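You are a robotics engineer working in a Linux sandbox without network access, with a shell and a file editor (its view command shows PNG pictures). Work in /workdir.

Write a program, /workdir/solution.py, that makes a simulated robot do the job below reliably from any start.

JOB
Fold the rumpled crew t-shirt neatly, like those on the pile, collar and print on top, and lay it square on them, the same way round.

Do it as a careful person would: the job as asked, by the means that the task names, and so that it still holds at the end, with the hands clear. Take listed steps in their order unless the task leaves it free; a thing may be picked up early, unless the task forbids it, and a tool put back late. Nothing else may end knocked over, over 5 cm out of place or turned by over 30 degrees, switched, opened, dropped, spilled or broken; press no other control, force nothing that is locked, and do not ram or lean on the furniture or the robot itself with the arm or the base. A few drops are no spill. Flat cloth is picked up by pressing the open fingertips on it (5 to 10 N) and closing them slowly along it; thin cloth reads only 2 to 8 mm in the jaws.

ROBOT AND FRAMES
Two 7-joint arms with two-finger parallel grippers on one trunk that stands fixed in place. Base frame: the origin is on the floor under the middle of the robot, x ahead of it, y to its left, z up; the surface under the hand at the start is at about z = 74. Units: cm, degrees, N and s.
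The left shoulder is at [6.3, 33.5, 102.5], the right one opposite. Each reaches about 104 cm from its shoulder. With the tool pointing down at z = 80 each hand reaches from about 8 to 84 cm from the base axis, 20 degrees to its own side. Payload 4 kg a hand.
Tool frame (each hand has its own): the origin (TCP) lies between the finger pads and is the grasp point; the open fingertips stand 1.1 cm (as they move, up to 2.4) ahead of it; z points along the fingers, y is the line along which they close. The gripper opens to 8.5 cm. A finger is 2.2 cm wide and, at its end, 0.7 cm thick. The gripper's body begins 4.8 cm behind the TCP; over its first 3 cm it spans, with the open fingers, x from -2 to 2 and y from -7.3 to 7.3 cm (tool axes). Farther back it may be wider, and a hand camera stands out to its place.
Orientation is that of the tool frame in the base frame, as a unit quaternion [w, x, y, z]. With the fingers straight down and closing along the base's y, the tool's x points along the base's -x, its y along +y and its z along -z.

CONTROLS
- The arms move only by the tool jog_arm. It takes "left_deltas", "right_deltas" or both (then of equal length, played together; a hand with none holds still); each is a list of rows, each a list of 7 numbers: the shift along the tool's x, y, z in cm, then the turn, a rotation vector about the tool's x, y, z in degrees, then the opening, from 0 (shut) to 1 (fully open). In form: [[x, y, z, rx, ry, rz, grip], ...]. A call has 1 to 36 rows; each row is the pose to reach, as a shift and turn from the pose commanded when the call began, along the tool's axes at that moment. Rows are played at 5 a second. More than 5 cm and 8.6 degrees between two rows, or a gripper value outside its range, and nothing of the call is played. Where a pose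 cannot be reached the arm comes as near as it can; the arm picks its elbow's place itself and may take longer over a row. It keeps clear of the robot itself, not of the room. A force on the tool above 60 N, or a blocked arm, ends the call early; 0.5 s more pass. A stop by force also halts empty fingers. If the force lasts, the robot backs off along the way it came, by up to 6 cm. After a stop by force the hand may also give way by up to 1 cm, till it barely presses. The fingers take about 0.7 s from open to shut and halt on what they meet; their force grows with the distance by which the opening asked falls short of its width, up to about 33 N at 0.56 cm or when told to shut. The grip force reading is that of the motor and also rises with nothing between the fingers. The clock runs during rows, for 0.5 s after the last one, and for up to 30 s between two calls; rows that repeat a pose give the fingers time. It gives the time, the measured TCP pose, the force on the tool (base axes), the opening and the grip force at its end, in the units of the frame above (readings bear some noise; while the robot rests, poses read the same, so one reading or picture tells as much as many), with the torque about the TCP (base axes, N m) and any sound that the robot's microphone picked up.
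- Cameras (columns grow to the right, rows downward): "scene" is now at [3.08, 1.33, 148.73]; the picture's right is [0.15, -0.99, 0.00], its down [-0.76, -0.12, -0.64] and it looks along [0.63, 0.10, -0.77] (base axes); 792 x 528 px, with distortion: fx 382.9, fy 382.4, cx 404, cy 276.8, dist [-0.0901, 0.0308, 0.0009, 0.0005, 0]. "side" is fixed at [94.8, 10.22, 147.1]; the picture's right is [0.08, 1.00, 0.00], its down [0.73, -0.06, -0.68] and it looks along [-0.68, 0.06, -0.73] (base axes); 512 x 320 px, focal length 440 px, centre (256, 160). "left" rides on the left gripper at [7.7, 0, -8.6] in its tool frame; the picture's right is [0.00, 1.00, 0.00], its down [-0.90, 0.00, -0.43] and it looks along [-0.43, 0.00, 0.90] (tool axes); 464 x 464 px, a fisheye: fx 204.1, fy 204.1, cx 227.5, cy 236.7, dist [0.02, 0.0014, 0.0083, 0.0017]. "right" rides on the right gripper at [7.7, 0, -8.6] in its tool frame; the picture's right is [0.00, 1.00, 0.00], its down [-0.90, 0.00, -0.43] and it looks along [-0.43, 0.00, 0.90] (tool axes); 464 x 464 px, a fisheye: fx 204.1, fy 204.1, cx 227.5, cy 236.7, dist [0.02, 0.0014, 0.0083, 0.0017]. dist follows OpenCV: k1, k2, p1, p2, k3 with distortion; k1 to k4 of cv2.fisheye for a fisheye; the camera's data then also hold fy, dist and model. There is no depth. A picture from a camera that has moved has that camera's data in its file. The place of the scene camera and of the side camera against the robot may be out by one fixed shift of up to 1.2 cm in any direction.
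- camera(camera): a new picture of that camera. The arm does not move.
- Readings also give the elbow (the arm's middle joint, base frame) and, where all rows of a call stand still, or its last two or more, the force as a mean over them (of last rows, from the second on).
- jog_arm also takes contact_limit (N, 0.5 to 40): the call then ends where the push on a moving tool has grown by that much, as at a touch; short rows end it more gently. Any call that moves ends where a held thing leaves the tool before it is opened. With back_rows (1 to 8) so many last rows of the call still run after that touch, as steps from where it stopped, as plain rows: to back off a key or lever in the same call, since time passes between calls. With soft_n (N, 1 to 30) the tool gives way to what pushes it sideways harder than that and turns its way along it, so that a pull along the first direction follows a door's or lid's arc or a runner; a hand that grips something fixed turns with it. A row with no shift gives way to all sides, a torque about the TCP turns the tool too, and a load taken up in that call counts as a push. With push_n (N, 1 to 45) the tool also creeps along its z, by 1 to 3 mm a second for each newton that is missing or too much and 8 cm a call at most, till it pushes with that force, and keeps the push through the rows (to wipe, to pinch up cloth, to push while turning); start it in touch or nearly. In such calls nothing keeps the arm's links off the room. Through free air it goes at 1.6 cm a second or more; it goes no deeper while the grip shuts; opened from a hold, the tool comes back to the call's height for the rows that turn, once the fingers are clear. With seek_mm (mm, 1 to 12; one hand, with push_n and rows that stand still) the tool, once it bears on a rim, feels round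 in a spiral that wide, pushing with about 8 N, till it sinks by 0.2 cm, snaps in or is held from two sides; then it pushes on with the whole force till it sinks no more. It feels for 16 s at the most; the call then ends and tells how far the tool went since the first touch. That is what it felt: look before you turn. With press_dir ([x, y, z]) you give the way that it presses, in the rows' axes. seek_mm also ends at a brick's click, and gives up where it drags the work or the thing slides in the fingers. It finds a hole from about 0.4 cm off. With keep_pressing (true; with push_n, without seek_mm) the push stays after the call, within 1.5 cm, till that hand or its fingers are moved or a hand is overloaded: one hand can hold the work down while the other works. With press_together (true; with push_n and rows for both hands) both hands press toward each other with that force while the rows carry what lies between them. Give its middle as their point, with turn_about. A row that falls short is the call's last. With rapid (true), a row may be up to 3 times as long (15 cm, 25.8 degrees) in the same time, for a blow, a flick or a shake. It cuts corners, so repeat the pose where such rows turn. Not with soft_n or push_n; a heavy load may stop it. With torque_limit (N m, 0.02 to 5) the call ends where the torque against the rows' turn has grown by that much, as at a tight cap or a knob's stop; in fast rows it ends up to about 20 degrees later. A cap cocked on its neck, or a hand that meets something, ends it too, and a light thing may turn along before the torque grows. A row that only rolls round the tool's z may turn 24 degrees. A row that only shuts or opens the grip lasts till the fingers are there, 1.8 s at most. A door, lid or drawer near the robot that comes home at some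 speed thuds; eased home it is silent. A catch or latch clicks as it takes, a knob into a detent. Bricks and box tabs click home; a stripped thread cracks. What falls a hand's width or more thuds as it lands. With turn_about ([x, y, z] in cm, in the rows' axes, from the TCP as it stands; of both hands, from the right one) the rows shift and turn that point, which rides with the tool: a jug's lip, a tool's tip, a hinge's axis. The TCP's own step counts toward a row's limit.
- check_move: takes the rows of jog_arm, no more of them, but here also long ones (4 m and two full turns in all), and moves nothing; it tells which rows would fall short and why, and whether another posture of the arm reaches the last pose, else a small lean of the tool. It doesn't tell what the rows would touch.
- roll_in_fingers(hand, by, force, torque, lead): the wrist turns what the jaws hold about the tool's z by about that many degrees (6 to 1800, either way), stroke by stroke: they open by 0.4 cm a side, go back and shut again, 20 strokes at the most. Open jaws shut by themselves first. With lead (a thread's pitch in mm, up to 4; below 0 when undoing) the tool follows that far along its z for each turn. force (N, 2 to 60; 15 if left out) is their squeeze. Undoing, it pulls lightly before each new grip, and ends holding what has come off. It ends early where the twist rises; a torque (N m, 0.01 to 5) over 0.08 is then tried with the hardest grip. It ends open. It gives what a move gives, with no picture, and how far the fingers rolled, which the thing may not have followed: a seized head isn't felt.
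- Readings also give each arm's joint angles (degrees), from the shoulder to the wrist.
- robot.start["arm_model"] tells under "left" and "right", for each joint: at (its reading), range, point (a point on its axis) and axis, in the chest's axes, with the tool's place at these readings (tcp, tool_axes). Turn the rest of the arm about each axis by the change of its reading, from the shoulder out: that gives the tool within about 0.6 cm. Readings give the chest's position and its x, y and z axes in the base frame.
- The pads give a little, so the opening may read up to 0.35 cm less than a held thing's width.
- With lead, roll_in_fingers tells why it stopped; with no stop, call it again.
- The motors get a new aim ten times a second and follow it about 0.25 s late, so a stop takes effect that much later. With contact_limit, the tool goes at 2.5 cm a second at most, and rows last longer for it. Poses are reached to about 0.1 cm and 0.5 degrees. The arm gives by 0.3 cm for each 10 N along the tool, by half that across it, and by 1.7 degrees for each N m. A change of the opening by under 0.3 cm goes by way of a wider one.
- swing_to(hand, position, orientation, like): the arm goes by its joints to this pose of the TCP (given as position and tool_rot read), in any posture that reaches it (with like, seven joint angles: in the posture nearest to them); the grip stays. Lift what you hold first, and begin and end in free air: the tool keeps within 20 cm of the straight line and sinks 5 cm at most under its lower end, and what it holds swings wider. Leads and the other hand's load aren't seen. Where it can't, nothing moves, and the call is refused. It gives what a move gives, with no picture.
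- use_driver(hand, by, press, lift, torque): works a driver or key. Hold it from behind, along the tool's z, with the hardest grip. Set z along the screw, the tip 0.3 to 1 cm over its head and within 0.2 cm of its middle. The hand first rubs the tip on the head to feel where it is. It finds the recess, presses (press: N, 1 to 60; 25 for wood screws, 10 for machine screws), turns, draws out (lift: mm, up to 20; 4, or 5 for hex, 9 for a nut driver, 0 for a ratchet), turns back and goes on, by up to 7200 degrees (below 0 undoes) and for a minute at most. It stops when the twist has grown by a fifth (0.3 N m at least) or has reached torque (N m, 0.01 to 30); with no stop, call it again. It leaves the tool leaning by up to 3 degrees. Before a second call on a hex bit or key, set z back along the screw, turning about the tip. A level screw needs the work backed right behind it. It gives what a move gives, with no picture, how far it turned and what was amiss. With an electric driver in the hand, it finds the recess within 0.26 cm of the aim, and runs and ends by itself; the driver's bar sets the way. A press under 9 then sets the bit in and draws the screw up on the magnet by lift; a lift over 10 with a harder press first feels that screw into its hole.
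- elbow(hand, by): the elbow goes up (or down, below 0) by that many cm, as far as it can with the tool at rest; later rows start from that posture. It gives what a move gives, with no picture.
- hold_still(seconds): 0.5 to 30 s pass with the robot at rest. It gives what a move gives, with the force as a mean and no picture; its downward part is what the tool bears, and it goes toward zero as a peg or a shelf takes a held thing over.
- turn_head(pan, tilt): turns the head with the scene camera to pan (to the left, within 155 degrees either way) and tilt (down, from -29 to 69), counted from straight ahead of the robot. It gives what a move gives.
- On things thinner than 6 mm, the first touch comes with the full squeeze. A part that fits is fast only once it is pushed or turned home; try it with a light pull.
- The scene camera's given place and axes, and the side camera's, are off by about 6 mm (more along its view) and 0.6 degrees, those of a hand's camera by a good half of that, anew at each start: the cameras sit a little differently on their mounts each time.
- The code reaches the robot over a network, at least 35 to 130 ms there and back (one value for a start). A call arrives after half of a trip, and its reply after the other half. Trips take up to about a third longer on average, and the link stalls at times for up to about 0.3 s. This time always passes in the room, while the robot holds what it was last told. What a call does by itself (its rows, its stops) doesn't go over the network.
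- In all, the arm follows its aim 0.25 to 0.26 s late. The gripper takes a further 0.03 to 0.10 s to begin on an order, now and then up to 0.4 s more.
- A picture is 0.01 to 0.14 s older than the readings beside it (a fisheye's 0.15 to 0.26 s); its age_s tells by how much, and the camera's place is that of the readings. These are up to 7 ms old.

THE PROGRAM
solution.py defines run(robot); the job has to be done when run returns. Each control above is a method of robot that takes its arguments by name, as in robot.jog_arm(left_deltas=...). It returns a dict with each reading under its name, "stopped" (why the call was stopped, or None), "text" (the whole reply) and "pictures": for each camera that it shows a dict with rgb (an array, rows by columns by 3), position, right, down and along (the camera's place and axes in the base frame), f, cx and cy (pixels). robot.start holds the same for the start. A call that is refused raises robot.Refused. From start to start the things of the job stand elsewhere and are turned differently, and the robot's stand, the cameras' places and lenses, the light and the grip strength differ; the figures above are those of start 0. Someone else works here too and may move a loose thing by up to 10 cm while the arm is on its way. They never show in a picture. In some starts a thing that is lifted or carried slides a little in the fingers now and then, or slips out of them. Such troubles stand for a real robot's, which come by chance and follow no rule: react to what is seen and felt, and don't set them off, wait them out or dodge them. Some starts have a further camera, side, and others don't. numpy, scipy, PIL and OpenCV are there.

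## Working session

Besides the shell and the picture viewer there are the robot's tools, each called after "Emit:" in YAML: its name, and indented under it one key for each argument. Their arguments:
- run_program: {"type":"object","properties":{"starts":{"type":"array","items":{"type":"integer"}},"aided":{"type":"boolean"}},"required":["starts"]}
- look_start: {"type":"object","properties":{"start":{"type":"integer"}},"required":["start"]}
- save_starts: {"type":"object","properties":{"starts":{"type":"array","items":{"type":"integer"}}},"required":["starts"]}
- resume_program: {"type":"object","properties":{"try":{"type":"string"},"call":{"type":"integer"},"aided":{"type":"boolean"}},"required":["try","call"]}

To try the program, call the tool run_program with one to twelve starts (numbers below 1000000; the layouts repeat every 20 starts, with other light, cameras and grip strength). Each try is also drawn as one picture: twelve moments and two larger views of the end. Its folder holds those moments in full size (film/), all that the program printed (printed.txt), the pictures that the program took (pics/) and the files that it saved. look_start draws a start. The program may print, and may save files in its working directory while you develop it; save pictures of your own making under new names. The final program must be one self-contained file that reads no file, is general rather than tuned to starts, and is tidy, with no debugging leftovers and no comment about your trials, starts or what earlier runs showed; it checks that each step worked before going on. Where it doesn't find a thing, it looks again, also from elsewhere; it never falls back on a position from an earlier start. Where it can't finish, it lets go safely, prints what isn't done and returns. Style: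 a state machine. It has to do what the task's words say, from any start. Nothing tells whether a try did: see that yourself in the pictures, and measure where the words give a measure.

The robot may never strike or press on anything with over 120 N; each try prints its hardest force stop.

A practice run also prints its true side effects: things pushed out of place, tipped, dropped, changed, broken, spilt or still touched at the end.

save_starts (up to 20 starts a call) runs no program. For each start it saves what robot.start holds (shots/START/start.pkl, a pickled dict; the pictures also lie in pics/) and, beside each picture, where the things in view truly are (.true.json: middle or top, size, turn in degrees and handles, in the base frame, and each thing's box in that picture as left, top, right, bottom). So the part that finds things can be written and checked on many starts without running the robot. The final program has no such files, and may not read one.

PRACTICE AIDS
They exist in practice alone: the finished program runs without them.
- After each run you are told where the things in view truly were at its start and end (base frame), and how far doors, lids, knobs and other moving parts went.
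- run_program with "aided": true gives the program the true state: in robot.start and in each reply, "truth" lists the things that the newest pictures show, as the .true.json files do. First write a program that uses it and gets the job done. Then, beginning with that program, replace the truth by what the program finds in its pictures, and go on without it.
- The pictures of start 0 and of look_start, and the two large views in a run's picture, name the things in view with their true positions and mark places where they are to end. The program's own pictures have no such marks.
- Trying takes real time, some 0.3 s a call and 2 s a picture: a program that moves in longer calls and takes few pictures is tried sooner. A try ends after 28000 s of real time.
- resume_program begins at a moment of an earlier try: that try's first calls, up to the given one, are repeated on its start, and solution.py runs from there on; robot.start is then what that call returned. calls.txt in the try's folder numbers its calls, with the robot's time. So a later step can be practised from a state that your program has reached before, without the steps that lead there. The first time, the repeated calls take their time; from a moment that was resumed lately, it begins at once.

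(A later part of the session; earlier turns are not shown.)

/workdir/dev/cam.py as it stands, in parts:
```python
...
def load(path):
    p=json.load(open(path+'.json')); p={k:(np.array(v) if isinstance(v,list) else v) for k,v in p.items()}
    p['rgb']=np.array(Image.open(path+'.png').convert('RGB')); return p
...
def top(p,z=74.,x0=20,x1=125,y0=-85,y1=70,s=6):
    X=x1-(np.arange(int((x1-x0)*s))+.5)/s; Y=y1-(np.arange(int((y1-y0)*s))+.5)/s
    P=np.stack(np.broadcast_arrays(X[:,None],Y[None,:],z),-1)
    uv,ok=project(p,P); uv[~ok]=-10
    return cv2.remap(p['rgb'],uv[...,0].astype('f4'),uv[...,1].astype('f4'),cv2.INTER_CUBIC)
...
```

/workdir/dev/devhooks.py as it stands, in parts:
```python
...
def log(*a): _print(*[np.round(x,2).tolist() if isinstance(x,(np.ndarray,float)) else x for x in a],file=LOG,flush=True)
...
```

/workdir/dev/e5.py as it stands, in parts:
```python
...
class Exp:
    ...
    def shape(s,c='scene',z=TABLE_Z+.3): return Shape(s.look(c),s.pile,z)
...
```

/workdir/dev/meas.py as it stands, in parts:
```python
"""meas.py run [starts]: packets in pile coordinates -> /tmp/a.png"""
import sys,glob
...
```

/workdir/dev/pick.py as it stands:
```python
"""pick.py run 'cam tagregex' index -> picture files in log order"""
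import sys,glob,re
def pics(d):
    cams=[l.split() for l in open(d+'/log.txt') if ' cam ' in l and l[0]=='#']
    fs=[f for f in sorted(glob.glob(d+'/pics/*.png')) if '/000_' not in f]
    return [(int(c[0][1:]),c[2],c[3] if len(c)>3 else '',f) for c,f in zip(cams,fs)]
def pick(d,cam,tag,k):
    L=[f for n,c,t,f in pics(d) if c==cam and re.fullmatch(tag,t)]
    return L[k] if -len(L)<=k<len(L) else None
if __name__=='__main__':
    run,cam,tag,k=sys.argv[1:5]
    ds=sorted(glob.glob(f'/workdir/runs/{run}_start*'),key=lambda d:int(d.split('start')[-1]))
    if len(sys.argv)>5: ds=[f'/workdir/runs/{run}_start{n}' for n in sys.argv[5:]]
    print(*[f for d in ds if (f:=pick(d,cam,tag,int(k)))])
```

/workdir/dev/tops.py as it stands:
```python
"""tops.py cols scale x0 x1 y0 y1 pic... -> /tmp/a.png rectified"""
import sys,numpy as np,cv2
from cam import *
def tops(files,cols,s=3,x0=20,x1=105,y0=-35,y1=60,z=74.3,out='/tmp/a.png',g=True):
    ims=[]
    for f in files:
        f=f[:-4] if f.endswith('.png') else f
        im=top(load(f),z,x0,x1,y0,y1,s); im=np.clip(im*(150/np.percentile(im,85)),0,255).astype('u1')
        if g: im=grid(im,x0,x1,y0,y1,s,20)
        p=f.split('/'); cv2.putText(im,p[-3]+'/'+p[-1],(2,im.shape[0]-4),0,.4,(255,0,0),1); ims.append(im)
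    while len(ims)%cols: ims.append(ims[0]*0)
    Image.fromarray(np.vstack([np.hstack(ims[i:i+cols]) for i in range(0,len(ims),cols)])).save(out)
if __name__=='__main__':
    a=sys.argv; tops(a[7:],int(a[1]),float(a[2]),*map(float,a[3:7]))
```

Emit:
run_program:
  starts: [2,4,6,7,9,11,12,15,17,18,19,77010]
  aided: true

```text
start 2: the program ran to its end; ended at 190 s after 106 calls; force stops 0; side effects: none; picture: runs/012_start2/film.png
truly, at the start (base frame, cm): blue crew t-shirt middle [59.3, 10.2, 78.4], its own corners (two of the hem, then the upper outer ends) [[68.7, 11.0, 74.4], [58.3, 8.4, 74.2], [67.4, 22.8, 75.2], [66.2, 4.3, 74.1]], the middle of its top edge [48.4, 13.4, 74.5], 12% lying open; folded crew t-shirt middle [53.5, -36.6, 77.7], turned -90.0 degrees; folded crew t-shirt middle [54.1, -36.4, 75.7], turned -93.0 degrees; shirt board middle [53.4, -36.4, 74.4], turned -92.0 degrees
truly, at the end (base frame, cm): blue crew t-shirt middle [53.1, -37.8, 79.7], its own corners (two of the hem, then the upper outer ends) [[68.1, -34.7, 78.9], [67.4, -45.3, 78.9], [58.7, -36.6, 79.0], [57.3, -42.3, 79.7]], the middle of its top edge [70.2, -36.5, 78.9], 30% lying open; folded crew t-shirt middle [53.5, -36.6, 77.7], turned -90.0 degrees; folded crew t-shirt middle [54.1, -36.4, 75.7], turned -93.0 degrees
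get ready
survey
take corner
spread
  trouble: injected slip
recover
spread
survey
fold in half
survey
fold sides onto pile
pat flat
inspect
done: the shirt is folded and lies square on the pile

start 4: the program ran to its end; ended at 405 s after 212 calls; force stops 0; side effects: none; picture: runs/012_start4/film.png
truly, at the start (base frame, cm): blue crew t-shirt middle [59.3, 10.2, 78.4], its own corners (two of the hem, then the upper outer ends) [[68.7, 11.1, 74.4], [58.3, 8.4, 74.2], [67.4, 22.8, 75.2], [66.2, 4.3, 74.1]], the middle of its top edge [48.4, 13.4, 74.5], 12% lying open; folded crew t-shirt middle [55.9, -33.7, 77.7], turned -100.0 degrees; folded crew t-shirt middle [56.3, -33.4, 75.7], turned -103.0 degrees; shirt board middle [55.8, -33.5, 74.4], turned -102.0 degrees
truly, at the end (base frame, cm): blue crew t-shirt middle [55.5, -33.5, 79.9], its own corners (two of the hem, then the upper outer ends) [[67.7, -35.8, 79.0], [68.1, -46.2, 78.9], [58.8, -32.8, 78.8], [61.6, -38.4, 79.4]], the middle of its top edge [72.0, -36.8, 79.1], 29% lying open; folded crew t-shirt middle [55.9, -33.7, 77.7], turned -100.0 degrees; folded crew t-shirt middle [56.3, -33.4, 75.7], turned -103.0 degrees
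get ready
survey
take corner
spread
survey
take corner
spread
survey
take corner
spread
survey
take corner
spread
survey
take corner
spread
survey
take corner
spread
survey
fold in half
survey
fold sides onto pile
pat flat
inspect
done: the shirt is folded and lies square on the pile

start 6: the program ran to its end; ended at 891 s after 455 calls; force stops 0; side effects: none; picture: runs/012_start6/film.png
truly, at the start (base frame, cm): blue crew t-shirt middle [59.3, 10.2, 78.4], its own corners (two of the hem, then the upper outer ends) [[68.7, 11.0, 74.4], [58.3, 8.4, 74.2], [67.4, 22.8, 75.2], [66.2, 4.3, 74.1]], the middle of its top edge [48.4, 13.4, 74.5], 12% lying open; folded crew t-shirt middle [55.5, -32.3, 77.7], turned -87.0 degrees; folded crew t-shirt middle [55.9, -31.6, 75.7], turned -90.0 degrees; shirt board middle [55.4, -32.0, 74.4], turned -89.0 degrees
truly, at the end (base frame, cm): blue crew t-shirt middle [79.4, 12.6, 75.1], its own corners (two of the hem, then the upper outer ends) [[80.2, -21.3, 74.2], [66.9, -10.6, 74.5], [75.8, 41.2, 74.6], [64.5, 3.9, 75.5]], the middle of its top edge [82.4, 36.1, 75.5], 44% lying open; folded crew t-shirt middle [55.5, -32.3, 77.7], turned -87.0 degrees; folded crew t-shirt middle [55.9, -31.6, 75.7], turned -90.0 degrees
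get ready
survey
take corner
spread
survey
take corner
spread
survey
fold in half
survey
fold in half
survey
fold in half
survey
fold in half
survey
fold in half
survey
take corner
spread
survey
take corner
spread
survey
take corner
spread
survey
take corner
spread
survey
take corner
spread
survey
take corner
spread
survey
take corner
spread
survey
take corner
spread
survey
take corner
spread
survey
take corner
spread
survey
take corner
spread
survey
take corner
spread
survey
take corner
spread
survey
give up
NOT DONE: the shirt is not folded and lying square on the pile

start 7: the program ran to its end; ended at 216 s after 104 calls; force stops 0; side effects: none; picture: runs/012_start7/film.png
truly, at the start (base frame, cm): blue crew t-shirt middle [57.7, 14.7, 78.4], its own corners (two of the hem, then the upper outer ends) [[48.3, 13.9, 74.4], [58.7, 16.6, 74.2], [49.6, 2.2, 75.2], [50.8, 20.7, 74.1]], the middle of its top edge [68.6, 11.6, 74.5], 12% lying open; folded crew t-shirt middle [54.4, -31.7, 77.7], turned -94.0 degrees; folded crew t-shirt middle [54.9, -31.9, 75.7], turned -97.0 degrees
truly, at the end (base frame, cm): blue crew t-shirt middle [52.6, -30.8, 79.9], its own corners (two of the hem, then the upper outer ends) [[68.2, -29.3, 79.0], [65.0, -37.9, 78.9], [54.5, -28.6, 78.8], [58.4, -31.6, 79.5]], the middle of its top edge [68.2, -34.5, 79.4], 28% lying open; folded crew t-shirt middle [54.4, -31.7, 77.7], turned -94.0 degrees; folded crew t-shirt middle [54.9, -31.9, 75.7], turned -97.0 degrees
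get ready
survey
take corner
spread
  trouble: injected slip
recover
spread
survey
fold in half
survey
fold sides onto pile
pat flat
inspect
done: the shirt is folded and lies square on the pile

start 9: the program ran to its end; ended at 419 s after 211 calls; force stops 0; side effects: none; picture: runs/012_start9/film.png
truly, at the start (base frame, cm): blue crew t-shirt middle [59.3, 10.2, 78.4], its own corners (two of the hem, then the upper outer ends) [[68.7, 11.0, 74.4], [58.3, 8.4, 74.2], [67.4, 22.8, 75.2], [66.2, 4.3, 74.1]], the middle of its top edge [48.4, 13.4, 74.5], 12% lying open; folded crew t-shirt middle [53.7, -34.4, 77.7], turned -92.0 degrees; folded crew t-shirt middle [54.2, -34.3, 75.7], turned -94.0 degrees
truly, at the end (base frame, cm): blue crew t-shirt middle [52.2, -33.8, 80.0], its own corners (two of the hem, then the upper outer ends) [[66.0, -27.8, 79.4], [65.2, -39.4, 78.9], [55.1, -31.2, 79.9], [56.9, -37.9, 79.7]], the middle of its top edge [68.8, -33.4, 79.2], 29% lying open; folded crew t-shirt middle [53.7, -34.5, 77.7], turned -91.0 degrees; folded crew t-shirt middle [54.2, -34.3, 75.7], turned -94.0 degrees
get ready
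survey
take corner
spread
  trouble: injected slip
recover
survey
take corner
spread
survey
take corner
spread
survey
take corner
spread
survey
take corner
spread
survey
take corner
spread
survey
fold in half
survey
fold sides onto pile
pat flat
inspect
done: the shirt is folded and lies square on the pile

start 11: the program ran to its end; ended at 656 s after 337 calls; force stops 0; side effects: none; picture: runs/012_start11/film.png
truly, at the start (base frame, cm): blue crew t-shirt middle [57.7, 14.7, 78.4], its own corners (two of the hem, then the upper outer ends) [[48.3, 13.9, 74.4], [58.7, 16.6, 74.2], [49.6, 2.2, 75.2], [50.8, 20.7, 74.1]], the middle of its top edge [68.6, 11.6, 74.5], 12% lying open
truly, at the end (base frame, cm): blue crew t-shirt middle [75.7, 6.7, 74.7], its own corners (two of the hem, then the upper outer ends) [[90.5, 44.7, 74.2], [62.6, 16.6, 75.5], [90.1, -29.4, 76.4], [47.8, 21.2, 74.1]], the middle of its top edge [60.7, -14.1, 74.6], 61% lying open; folded crew t-shirt middle [53.2, -38.1, 77.7], turned -87.0 degrees; folded crew t-shirt middle [53.6, -37.4, 75.7], turned -89.0 degrees
get ready
survey
take corner
spread
survey
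fold in half
  trouble: injected drop
recover
survey
take corner
spread
survey
take corner
spread
  trouble: the right hand is empty
recover
spread
survey
take corner
spread
survey
take corner
spread
survey
take corner
spread
survey
take corner
spread
survey
take corner
spread
  trouble: the shirt does not hang by a corner
recover
spread
  trouble: the shirt does not hang by a corner
recover
survey
take corner
spread
  trouble: stopped in row 21 (left hand): the held thing left the tool; the commanded pose is now the measured one
recover
survey
take corner
spread
survey
take corner
spread
survey
take corner
spread
survey
take corner
spread
survey
give up
NOT DONE: the shirt is not folded and lying square on the pile

start 12: the program ran to its end; ended at 182 s after 95 calls; force stops 0; side effects: none; picture: runs/012_start12/film.png
truly, at the start (base frame, cm): blue crew t-shirt middle [57.7, 14.8, 78.4], its own corners (two of the hem, then the upper outer ends) [[48.3, 13.9, 74.4], [58.7, 16.6, 74.2], [49.6, 2.2, 75.2], [50.8, 20.7, 74.1]], the middle of its top edge [68.6, 11.6, 74.5], 12% lying open; folded crew t-shirt middle [53.1, -29.1, 77.7], turned -82.0 degrees
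truly, at the end (base frame, cm): blue crew t-shirt middle [52.7, -28.6, 79.8], its own corners (two of the hem, then the upper outer ends) [[68.2, -22.5, 79.0], [67.3, -34.2, 78.9], [55.6, -25.8, 78.8], [58.2, -30.2, 80.0]], the middle of its top edge [68.5, -26.3, 79.9], 29% lying open; folded crew t-shirt middle [53.1, -29.1, 77.7], turned -82.0 degrees; folded crew t-shirt middle [53.3, -27.9, 75.7], turned -85.0 degrees
get ready
survey
take corner
spread
survey
fold in half
survey
fold sides onto pile
pat flat
inspect
done: the shirt is folded and lies square on the pile

start 15: the program ran to its end; ended at 491 s after 259 calls; force stops 0; side effects: none; picture: runs/012_start15/film.png
truly, at the start (base frame, cm): blue crew t-shirt middle [59.3, 10.2, 78.4], its own corners (two of the hem, then the upper outer ends) [[68.7, 11.0, 74.4], [58.3, 8.4, 74.2], [67.4, 22.8, 75.2], [66.2, 4.3, 74.1]], the middle of its top edge [48.4, 13.4, 74.5], 12% lying open; folded crew t-shirt middle [55.7, -38.5, 77.7], turned -88.0 degrees; folded crew t-shirt middle [56.2, -38.0, 75.7], turned -91.0 degrees; shirt board middle [55.5, -38.3, 74.4], turned -90.0 degrees
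truly, at the end (base frame, cm): blue crew t-shirt middle [53.7, -38.9, 80.0], its own corners (two of the hem, then the upper outer ends) [[68.2, -34.5, 78.9], [64.8, -42.6, 78.9], [59.3, -38.6, 79.3], [58.7, -39.4, 81.1]], the middle of its top edge [70.1, -39.5, 79.2], 29% lying open; folded crew t-shirt middle [55.7, -38.5, 77.7], turned -88.0 degrees; folded crew t-shirt middle [56.2, -38.0, 75.7], turned -91.0 degrees
get ready
survey
take corner
spread
survey
take corner
spread
survey
take corner
spread
survey
take corner
spread
survey
take corner
spread
survey
take corner
spread
survey
take corner
spread
survey
take corner
spread
survey
fold in half
survey
fold sides onto pile
pat flat
inspect
done: the shirt is folded and lies square on the pile

start 17: the program ran to its end; ended at 605 s after 322 calls; force stops 0; side effects: none; picture: runs/012_start17/film.png
truly, at the start (base frame, cm): blue crew t-shirt middle [59.3, 10.2, 78.4], its own corners (two of the hem, then the upper outer ends) [[68.7, 11.0, 74.4], [58.3, 8.4, 74.2], [67.4, 22.8, 75.2], [66.2, 4.3, 74.1]], the middle of its top edge [48.4, 13.4, 74.5], 12% lying open; folded crew t-shirt middle [55.6, -36.0, 77.7], turned -99.0 degrees; folded crew t-shirt middle [56.0, -35.8, 75.7], turned -101.0 degrees; shirt board middle [55.5, -35.7, 74.4], turned -100.0 degrees
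truly, at the end (base frame, cm): blue crew t-shirt middle [55.1, -35.6, 79.8], its own corners (two of the hem, then the upper outer ends) [[70.4, -35.9, 78.9], [67.6, -45.0, 78.9], [59.7, -33.6, 79.2], [59.1, -39.4, 80.2]], the middle of its top edge [71.2, -38.5, 79.3], 29% lying open; folded crew t-shirt middle [55.6, -36.0, 77.7], turned -99.0 degrees; folded crew t-shirt middle [56.0, -35.8, 75.7], turned -101.0 degrees
get ready
survey
take corner
spread
survey
fold in half
survey
fold sides onto pile
  trouble: injected drop
recover
survey
take corner
spread
survey
take corner
spread
survey
take corner
spread
survey
take corner
spread
survey
take corner
spread
survey
take corner
spread
survey
take corner
spread
survey
take corner
spread
survey
fold in half
survey
fold sides onto pile
pat flat
inspect
done: the shirt is folded and lies square on the pile

start 18: the program ran to its end; ended at 217 s after 118 calls; force stops 0; side effects: none; picture: runs/012_start18/film.png
truly, at the start (base frame, cm): blue crew t-shirt middle [57.7, 14.8, 78.4], its own corners (two of the hem, then the upper outer ends) [[48.3, 13.9, 74.4], [58.7, 16.6, 74.2], [49.6, 2.2, 75.2], [50.8, 20.7, 74.1]], the middle of its top edge [68.6, 11.6, 74.5], 12% lying open; folded crew t-shirt middle [54.8, -35.6, 77.7], turned -84.0 degrees; folded crew t-shirt middle [55.1, -34.6, 75.7], turned -86.0 degrees; shirt board middle [54.6, -35.4, 74.4], turned -85.0 degrees
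truly, at the end (base frame, cm): blue crew t-shirt middle [52.6, -35.3, 79.9], its own corners (two of the hem, then the upper outer ends) [[65.6, -30.2, 79.5], [65.3, -40.4, 78.9], [56.6, -31.4, 78.8], [60.4, -37.4, 79.7]], the middle of its top edge [69.7, -36.0, 78.9], 29% lying open; folded crew t-shirt middle [54.8, -35.6, 77.7], turned -84.0 degrees; folded crew t-shirt middle [55.1, -34.6, 75.7], turned -86.0 degrees
get ready
survey
take corner
spread
survey
take corner
spread
survey
fold in half
survey
fold sides onto pile
pat flat
inspect
done: the shirt is folded and lies square on the pile

start 19: the program ran to its end; ended at 189 s after 97 calls; force stops 0; side effects: none; picture: runs/012_start19/film.png
truly, at the start (base frame, cm): blue crew t-shirt middle [57.7, 14.8, 78.4], its own corners (two of the hem, then the upper outer ends) [[48.3, 13.9, 74.4], [58.7, 16.6, 74.2], [49.6, 2.2, 75.2], [50.8, 20.7, 74.1]], the middle of its top edge [68.6, 11.6, 74.5], 12% lying open
truly, at the end (base frame, cm): blue crew t-shirt middle [52.0, -37.7, 79.9], its own corners (two of the hem, then the upper outer ends) [[65.7, -35.4, 78.9], [64.0, -43.2, 78.9], [57.2, -36.2, 78.8], [59.4, -40.5, 79.9]], the middle of its top edge [69.6, -39.2, 78.9], 30% lying open; folded crew t-shirt middle [53.6, -37.4, 77.7], turned -94.0 degrees; folded crew t-shirt middle [54.1, -37.5, 75.7], turned -96.0 degrees
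get ready
survey
take corner
spread
survey
fold in half
survey
fold sides onto pile
pat flat
inspect
done: the shirt is folded and lies square on the pile

start 77010: the program ran to its end; ended at 181 s after 94 calls; force stops 0; side effects: none; picture: runs/012_start77010/film.png
truly, at the start (base frame, cm): blue crew t-shirt middle [59.3, 10.2, 78.4], its own corners (two of the hem, then the upper outer ends) [[68.7, 11.0, 74.4], [58.3, 8.4, 74.2], [67.4, 22.8, 75.2], [66.2, 4.3, 74.1]], the middle of its top edge [48.4, 13.4, 74.5], 12% lying open; folded crew t-shirt middle [53.2, -38.9, 77.7], turned -95.0 degrees; folded crew t-shirt middle [53.7, -39.1, 75.7], turned -98.0 degrees; shirt board middle [53.1, -38.6, 74.4], turned -96.0 degrees
truly, at the end (base frame, cm): blue crew t-shirt middle [53.4, -38.4, 79.8], its own corners (two of the hem, then the upper outer ends) [[70.8, -35.9, 79.2], [67.0, -48.5, 78.9], [56.6, -36.2, 78.8], [59.0, -40.4, 79.8]], the middle of its top edge [68.9, -41.1, 79.3], 30% lying open; folded crew t-shirt middle [53.2, -38.9, 77.7], turned -95.0 degrees; folded crew t-shirt middle [53.7, -39.1, 75.7], turned -98.0 degrees
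get ready
survey
take corner
spread
survey
fold in half
survey
fold sides onto pile
pat flat
inspect
done: the shirt is folded and lies square on the pile
```

```bash
cd /workdir/dev; cat > surv.py <<'EOF'
"""surv.py run start... : all survey views with the chosen corner"""
import sys,re
from pick import *
from cam import *
def rows(run,n):
    d=f'/workdir/runs/{run}_start{n}'; L=open(d+'/log.txt').read().split('\n'); P={k:f for k,c,t,f in pics(d)}; ims=[]
    for i,l in enumerate(L):
        if re.match(r'#\d+ cam scene survey',l):
            k=int(l.split()[0][1:]); x0,x1,y0,y1,s=28,100,-38,56,2.1
            im=top(load(P[k][:-4]),74.3,x0,x1,y0,y1,s); im=np.clip(im*(170/np.percentile(im,85)),0,255).astype('u1')
            px=lambda p:(int((y1-p[1])*s),int((x1-p[0])*s))
            own=[m for m in L[:i] if ' own ' in m]
            if own:
                o=eval(re.search(r'own (\[\[.*?\]\])',own[-1])[1]); nk=eval(re.search(r'neck (\[.*?\])',own[-1])[1])
                for p,t in zip(o+[nk],'hHsSn'): cv2.putText(im,t,tuple(np.add(px(p),(-4,4)).tolist()),0,.42,(0,255,0),1)
            for m in L[i+1:]:
                if 'cam scene' in m and 'choose' not in m: break
                if m.startswith('tip'):
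                    p=eval(re.findall(r'\[.*?\]',m)[-1]); cv2.circle(im,px(p),6,(255,0,0),1); break
            cv2.putText(im,f'{n}#{k}',(2,im.shape[0]-4),0,.4,(255,255,0),1); ims.append(im)
    while len(ims)%8: ims.append(ims[0]*0)
    return [np.hstack(ims[i:i+8]) for i in range(0,len(ims),8)]
Image.fromarray(np.vstack([r for n in sys.argv[2:] for r in rows(sys.argv[1],n)])).save('/tmp/a.png')
EOF
python3 surv.py 012 4 6 15 18; cp /tmp/a.png /tmp/b.png; python3 surv.py 012 9 11 17
```

```text
(no output)
```

View /tmp/b.png

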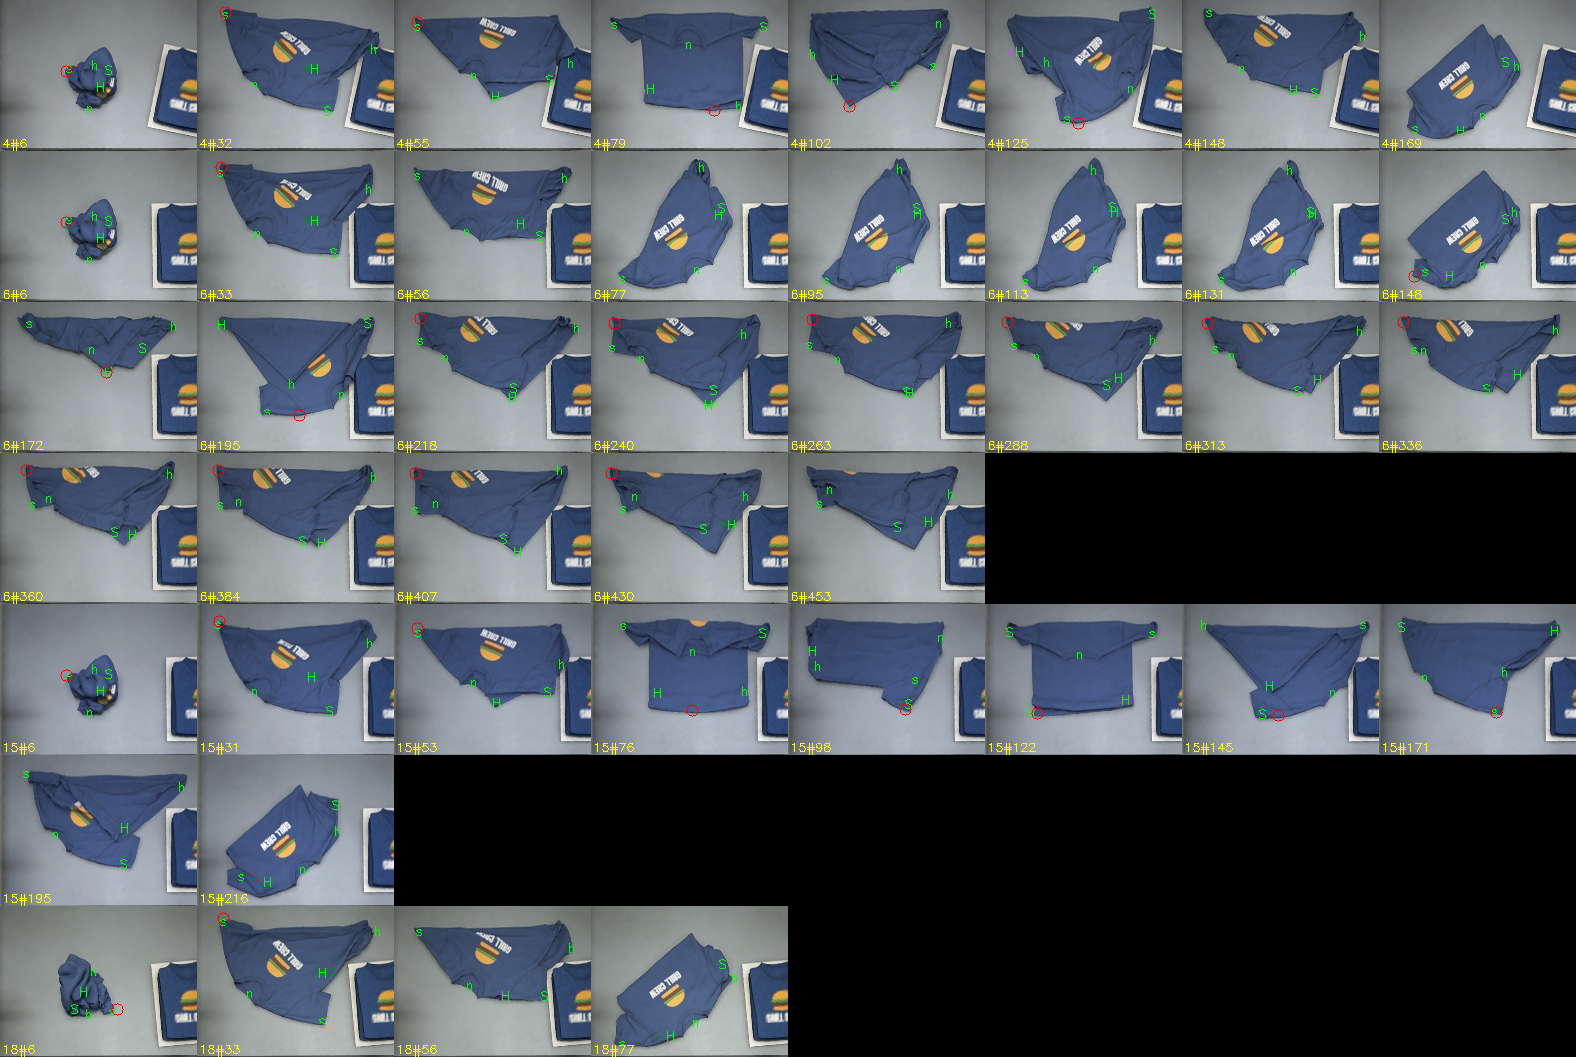

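View /tmp/a.png

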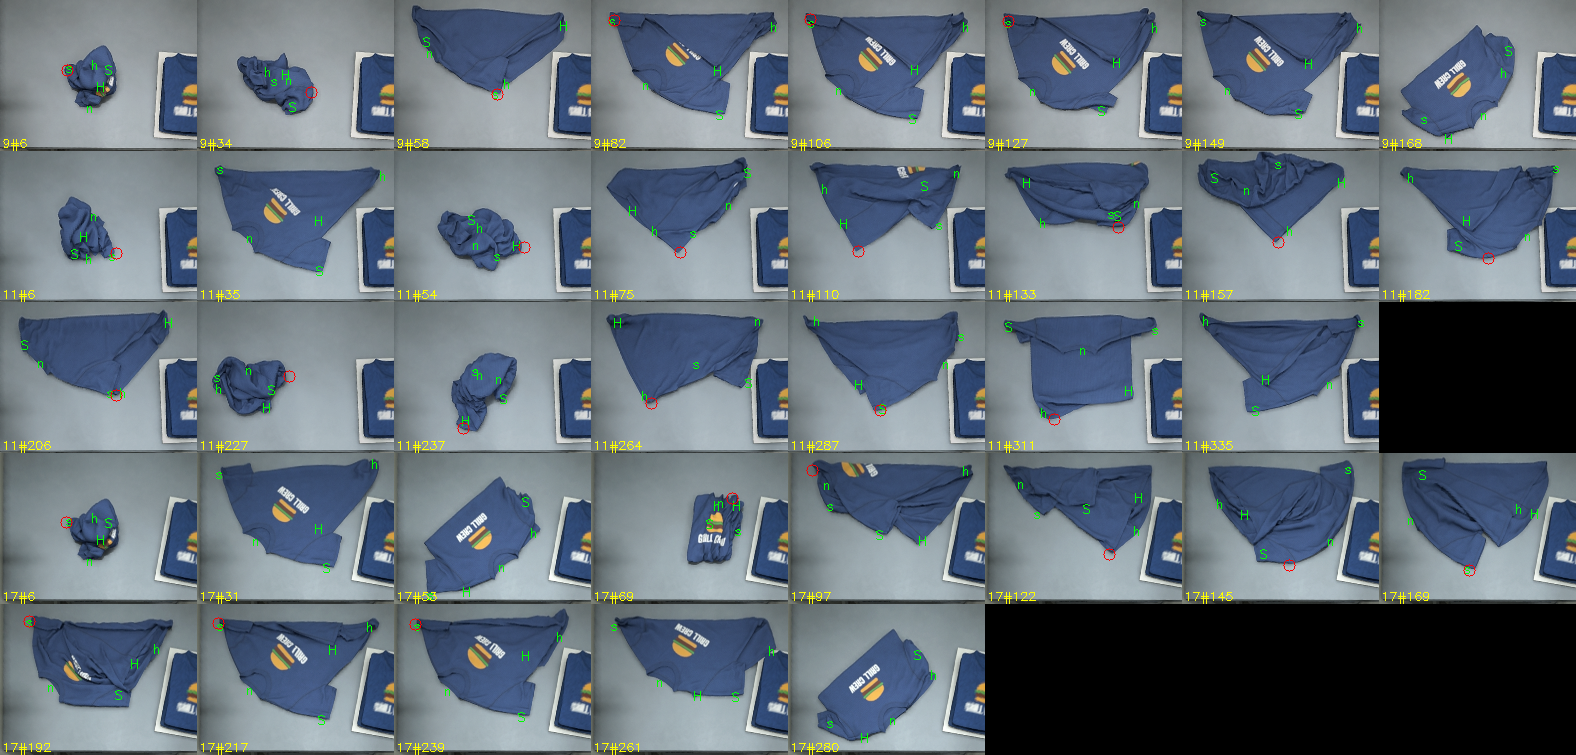

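```bash
cd /workdir/dev; for n in 4 6 15 18 9 17; do echo "== $n"; grep -E "cam scene survey|^collar|^fold|^creases" ../runs/012_start$n/log.txt | tr '\n' ' ' | sed 's/#/\n#/g; s/cam scene survey//g' | grep -E "collar|fold" | head -9 | cut -c1-220; echo; done; python3 - <<'EOF'
from pick import *
from tops import tops
F=[]
for r,n,k in (('012',4,32),('012',6,33),('012',15,31),('012',18,33),('012',9,82),('012',17,217),('012',17,239),('012',4,55),('012',6,56),('012',6,148),('012',17,192),('012',4,125)):
    F+=[f for kk,c,t,f in pics(f'/workdir/runs/{r}_start{n}') if kk==k]
tops(F,4,4.6,30,98,-30,55,g=False)
EOF
```

```text
== 4
#32  fold [56.59, 16.69] -5.62 35.29 area 2131.06 print 56.12 collar [51.61, 16.98] -21.1 0.51 area 2131.06 print 56.12 [6.51, 22.77] 
#55  collar [58.2, -9.49] 24.08 0.54 area 1701.62 print 51.12 [8.6, 28.7] 
#125  collar [76.35, 42.14] -67.46 0.64 area 2452.0 print 45.12 [-21.23, 36.28] 
#148  collar [66.27, 28.77] -37.12 0.11 area 1857.69 print 53.94 [0.14, 20.06] 
#169  fold [43.8, 3.46] 41.54 35.88 area 1762.44 print 53.12 creases [0.02, 0.06] creases [0.02, 0.04] 

== 6
#33  fold [58.88, 15.38] -2.61 31.28 area 2021.5 print 54.81 collar [52.94, 13.12] -16.46 0.57 area 2021.5 print 54.81 [8.32, 23.21] 
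#56  collar [59.94, 21.84] -23.05 0.21 area 1676.75 print 52.12 [-0.34, 20.52] 
#77  fold [49.89, -2.24] 66.17 32.26 area 1741.75 print 51.31 collar [41.71, 4.56] 36.07 0.17 area 1741.75 print 51.31 [-0.93, 18.78] 
#95  fold [50.96, -4.33] 70.28 32.66 area 1703.5 print 50.44 collar [42.26, 2.44] 39.01 0.18 area 1703.5 print 50.44 [-1.03, 18.48] 
#113  fold [51.91, -5.01] 74.21 32.9 area 1690.62 print 51.44 collar [42.32, 2.1] 40.96 0.19 area 1690.62 print 51.44 [-1.39, 18.22] 
#131  fold [50.12, -5.81] 72.6 33.46 area 1660.69 print 50.56 collar [40.98, 2.07] 41.3 0.26 area 1660.69 print 50.56 [-2.23, 17.64] 
#148  fold [42.1, -0.52] 41.67 41.37 area 1807.0 print 52.19 collar [55.49, -6.83] 55.22 0.54 area 1807.0 print 52.19 [10.21, 15.72] 
#195  fold [50.2, -1.8] -4.2 40.83 area 2108.69 print 50.62 collar [93.51, 14.74] 178.06 0.76 area 2108.69 print 50.62 [18.74, 24.03] 
#218  collar [94.38, 29.26] 175.41 0.46 area 1747.12 print 50.94 [10.54, 7.81] 

== 15
#31  fold [55.15, 14.69] 2.99 33.13 area 2191.19 print 55.88 collar [92.06, -13.41] -174.38 0.71 area 2191.19 print 55.88 [-30.72, 15.3] 
#53  collar [89.65, 20.63] 177.97 0.66 area 1742.06 print 53.69 [11.32, 12.05] 
#76  collar [93.13, -4.17] 176.68 0.62 area 2216.44 print 17.56 [-8.81, 2.74] 
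#195  collar [59.69, 29.66] -45.56 0.29 area 2148.81 print 42.19 [-0.83, 15.51] 
#216  fold [41.81, 1.58] 41.42 36.68 area 1757.69 print 52.06 creases [0.02, 0.07] creases [0.06, 0.04] 

== 18
#33  collar [56.85, 33.34] -44.26 0.56 area 2269.0 print 52.19 [-1.24, 20.8] 
#56  fold [58.22, 12.1] 0.59 31.21 area 1828.94 print 55.12 collar [59.68, 21.89] -29.03 0.18 area 1828.94 print 55.12 [-0.02, 19.74] 
#77  fold [42.6, 3.93] 41.46 36.58 area 1799.56 print 52.5 creases [0.04, 0.05] creases [0.03, 0.03] 

== 9
#82  fold [54.64, 16.01] -0.98 39.51 area 2378.12 print 52.75 collar [59.01, 30.5] -42.45 0.64 area 2378.12 print 52.75 [-1.25, 20.57] 
#106  fold [52.22, 18.15] -2.01 41.79 area 2453.44 print 53.31 collar [69.92, 41.09] -68.55 0.55 area 2453.44 print 53.31 [-7.71, 22.32] 
#127  collar [56.35, 34.93] -47.68 0.33 area 2461.44 print 53.88 [-0.98, 20.27] 
#149  collar [57.35, 36.26] -47.48 0.41 area 2579.0 print 54.06 [-0.9, 20.52] 
#168  fold [44.38, 5.5] 39.41 35.45 area 1746.31 print 54.88 creases [0.05, 0.03] creases [0.01, 0.03] 

== 17
#31  collar [57.18, 28.22] -39.95 0.1 area 2427.5 print 54.44 [-0.57, 19.6] 
#53  fold [44.73, 2.02] 41.19 35.78 area 1794.5 print 53.88 creases [0.03, 0.02] 
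#97  collar [64.61, -16.37] 40.28 0.46 area 1867.06 print 37.0 [14.27, 48.49] 
#192  collar [60.37, 32.43] -49.32 0.41 area 2062.44 print 29.56 [-1.12, 12.25] 
#217  fold [55.22, 16.33] -1.1 36.82 area 2212.81 print 60.12 collar [70.71, 38.73] -65.57 0.53 area 2212.81 print 60.12 [-6.49, 22.05] 
#239  fold [55.99, 15.12] 2.63 37.04 area 2257.06 print 62.38 collar [76.3, -20.62] 53.67 0.54 area 2257.06 print 62.38 [23.0, 28.52] 
#261  fold [60.65, 12.31] -0.75 31.69 area 1951.5 print 55.88 collar [62.17, 22.78] -31.37 0.23 area 1951.5 print 55.88 [-0.2, 20.24] 
#280  fold [44.58, 2.93] 41.52 34.75 area 1717.56 print 53.12 creases [0.02, 0.08] creases [0.01, 0.01] 
```

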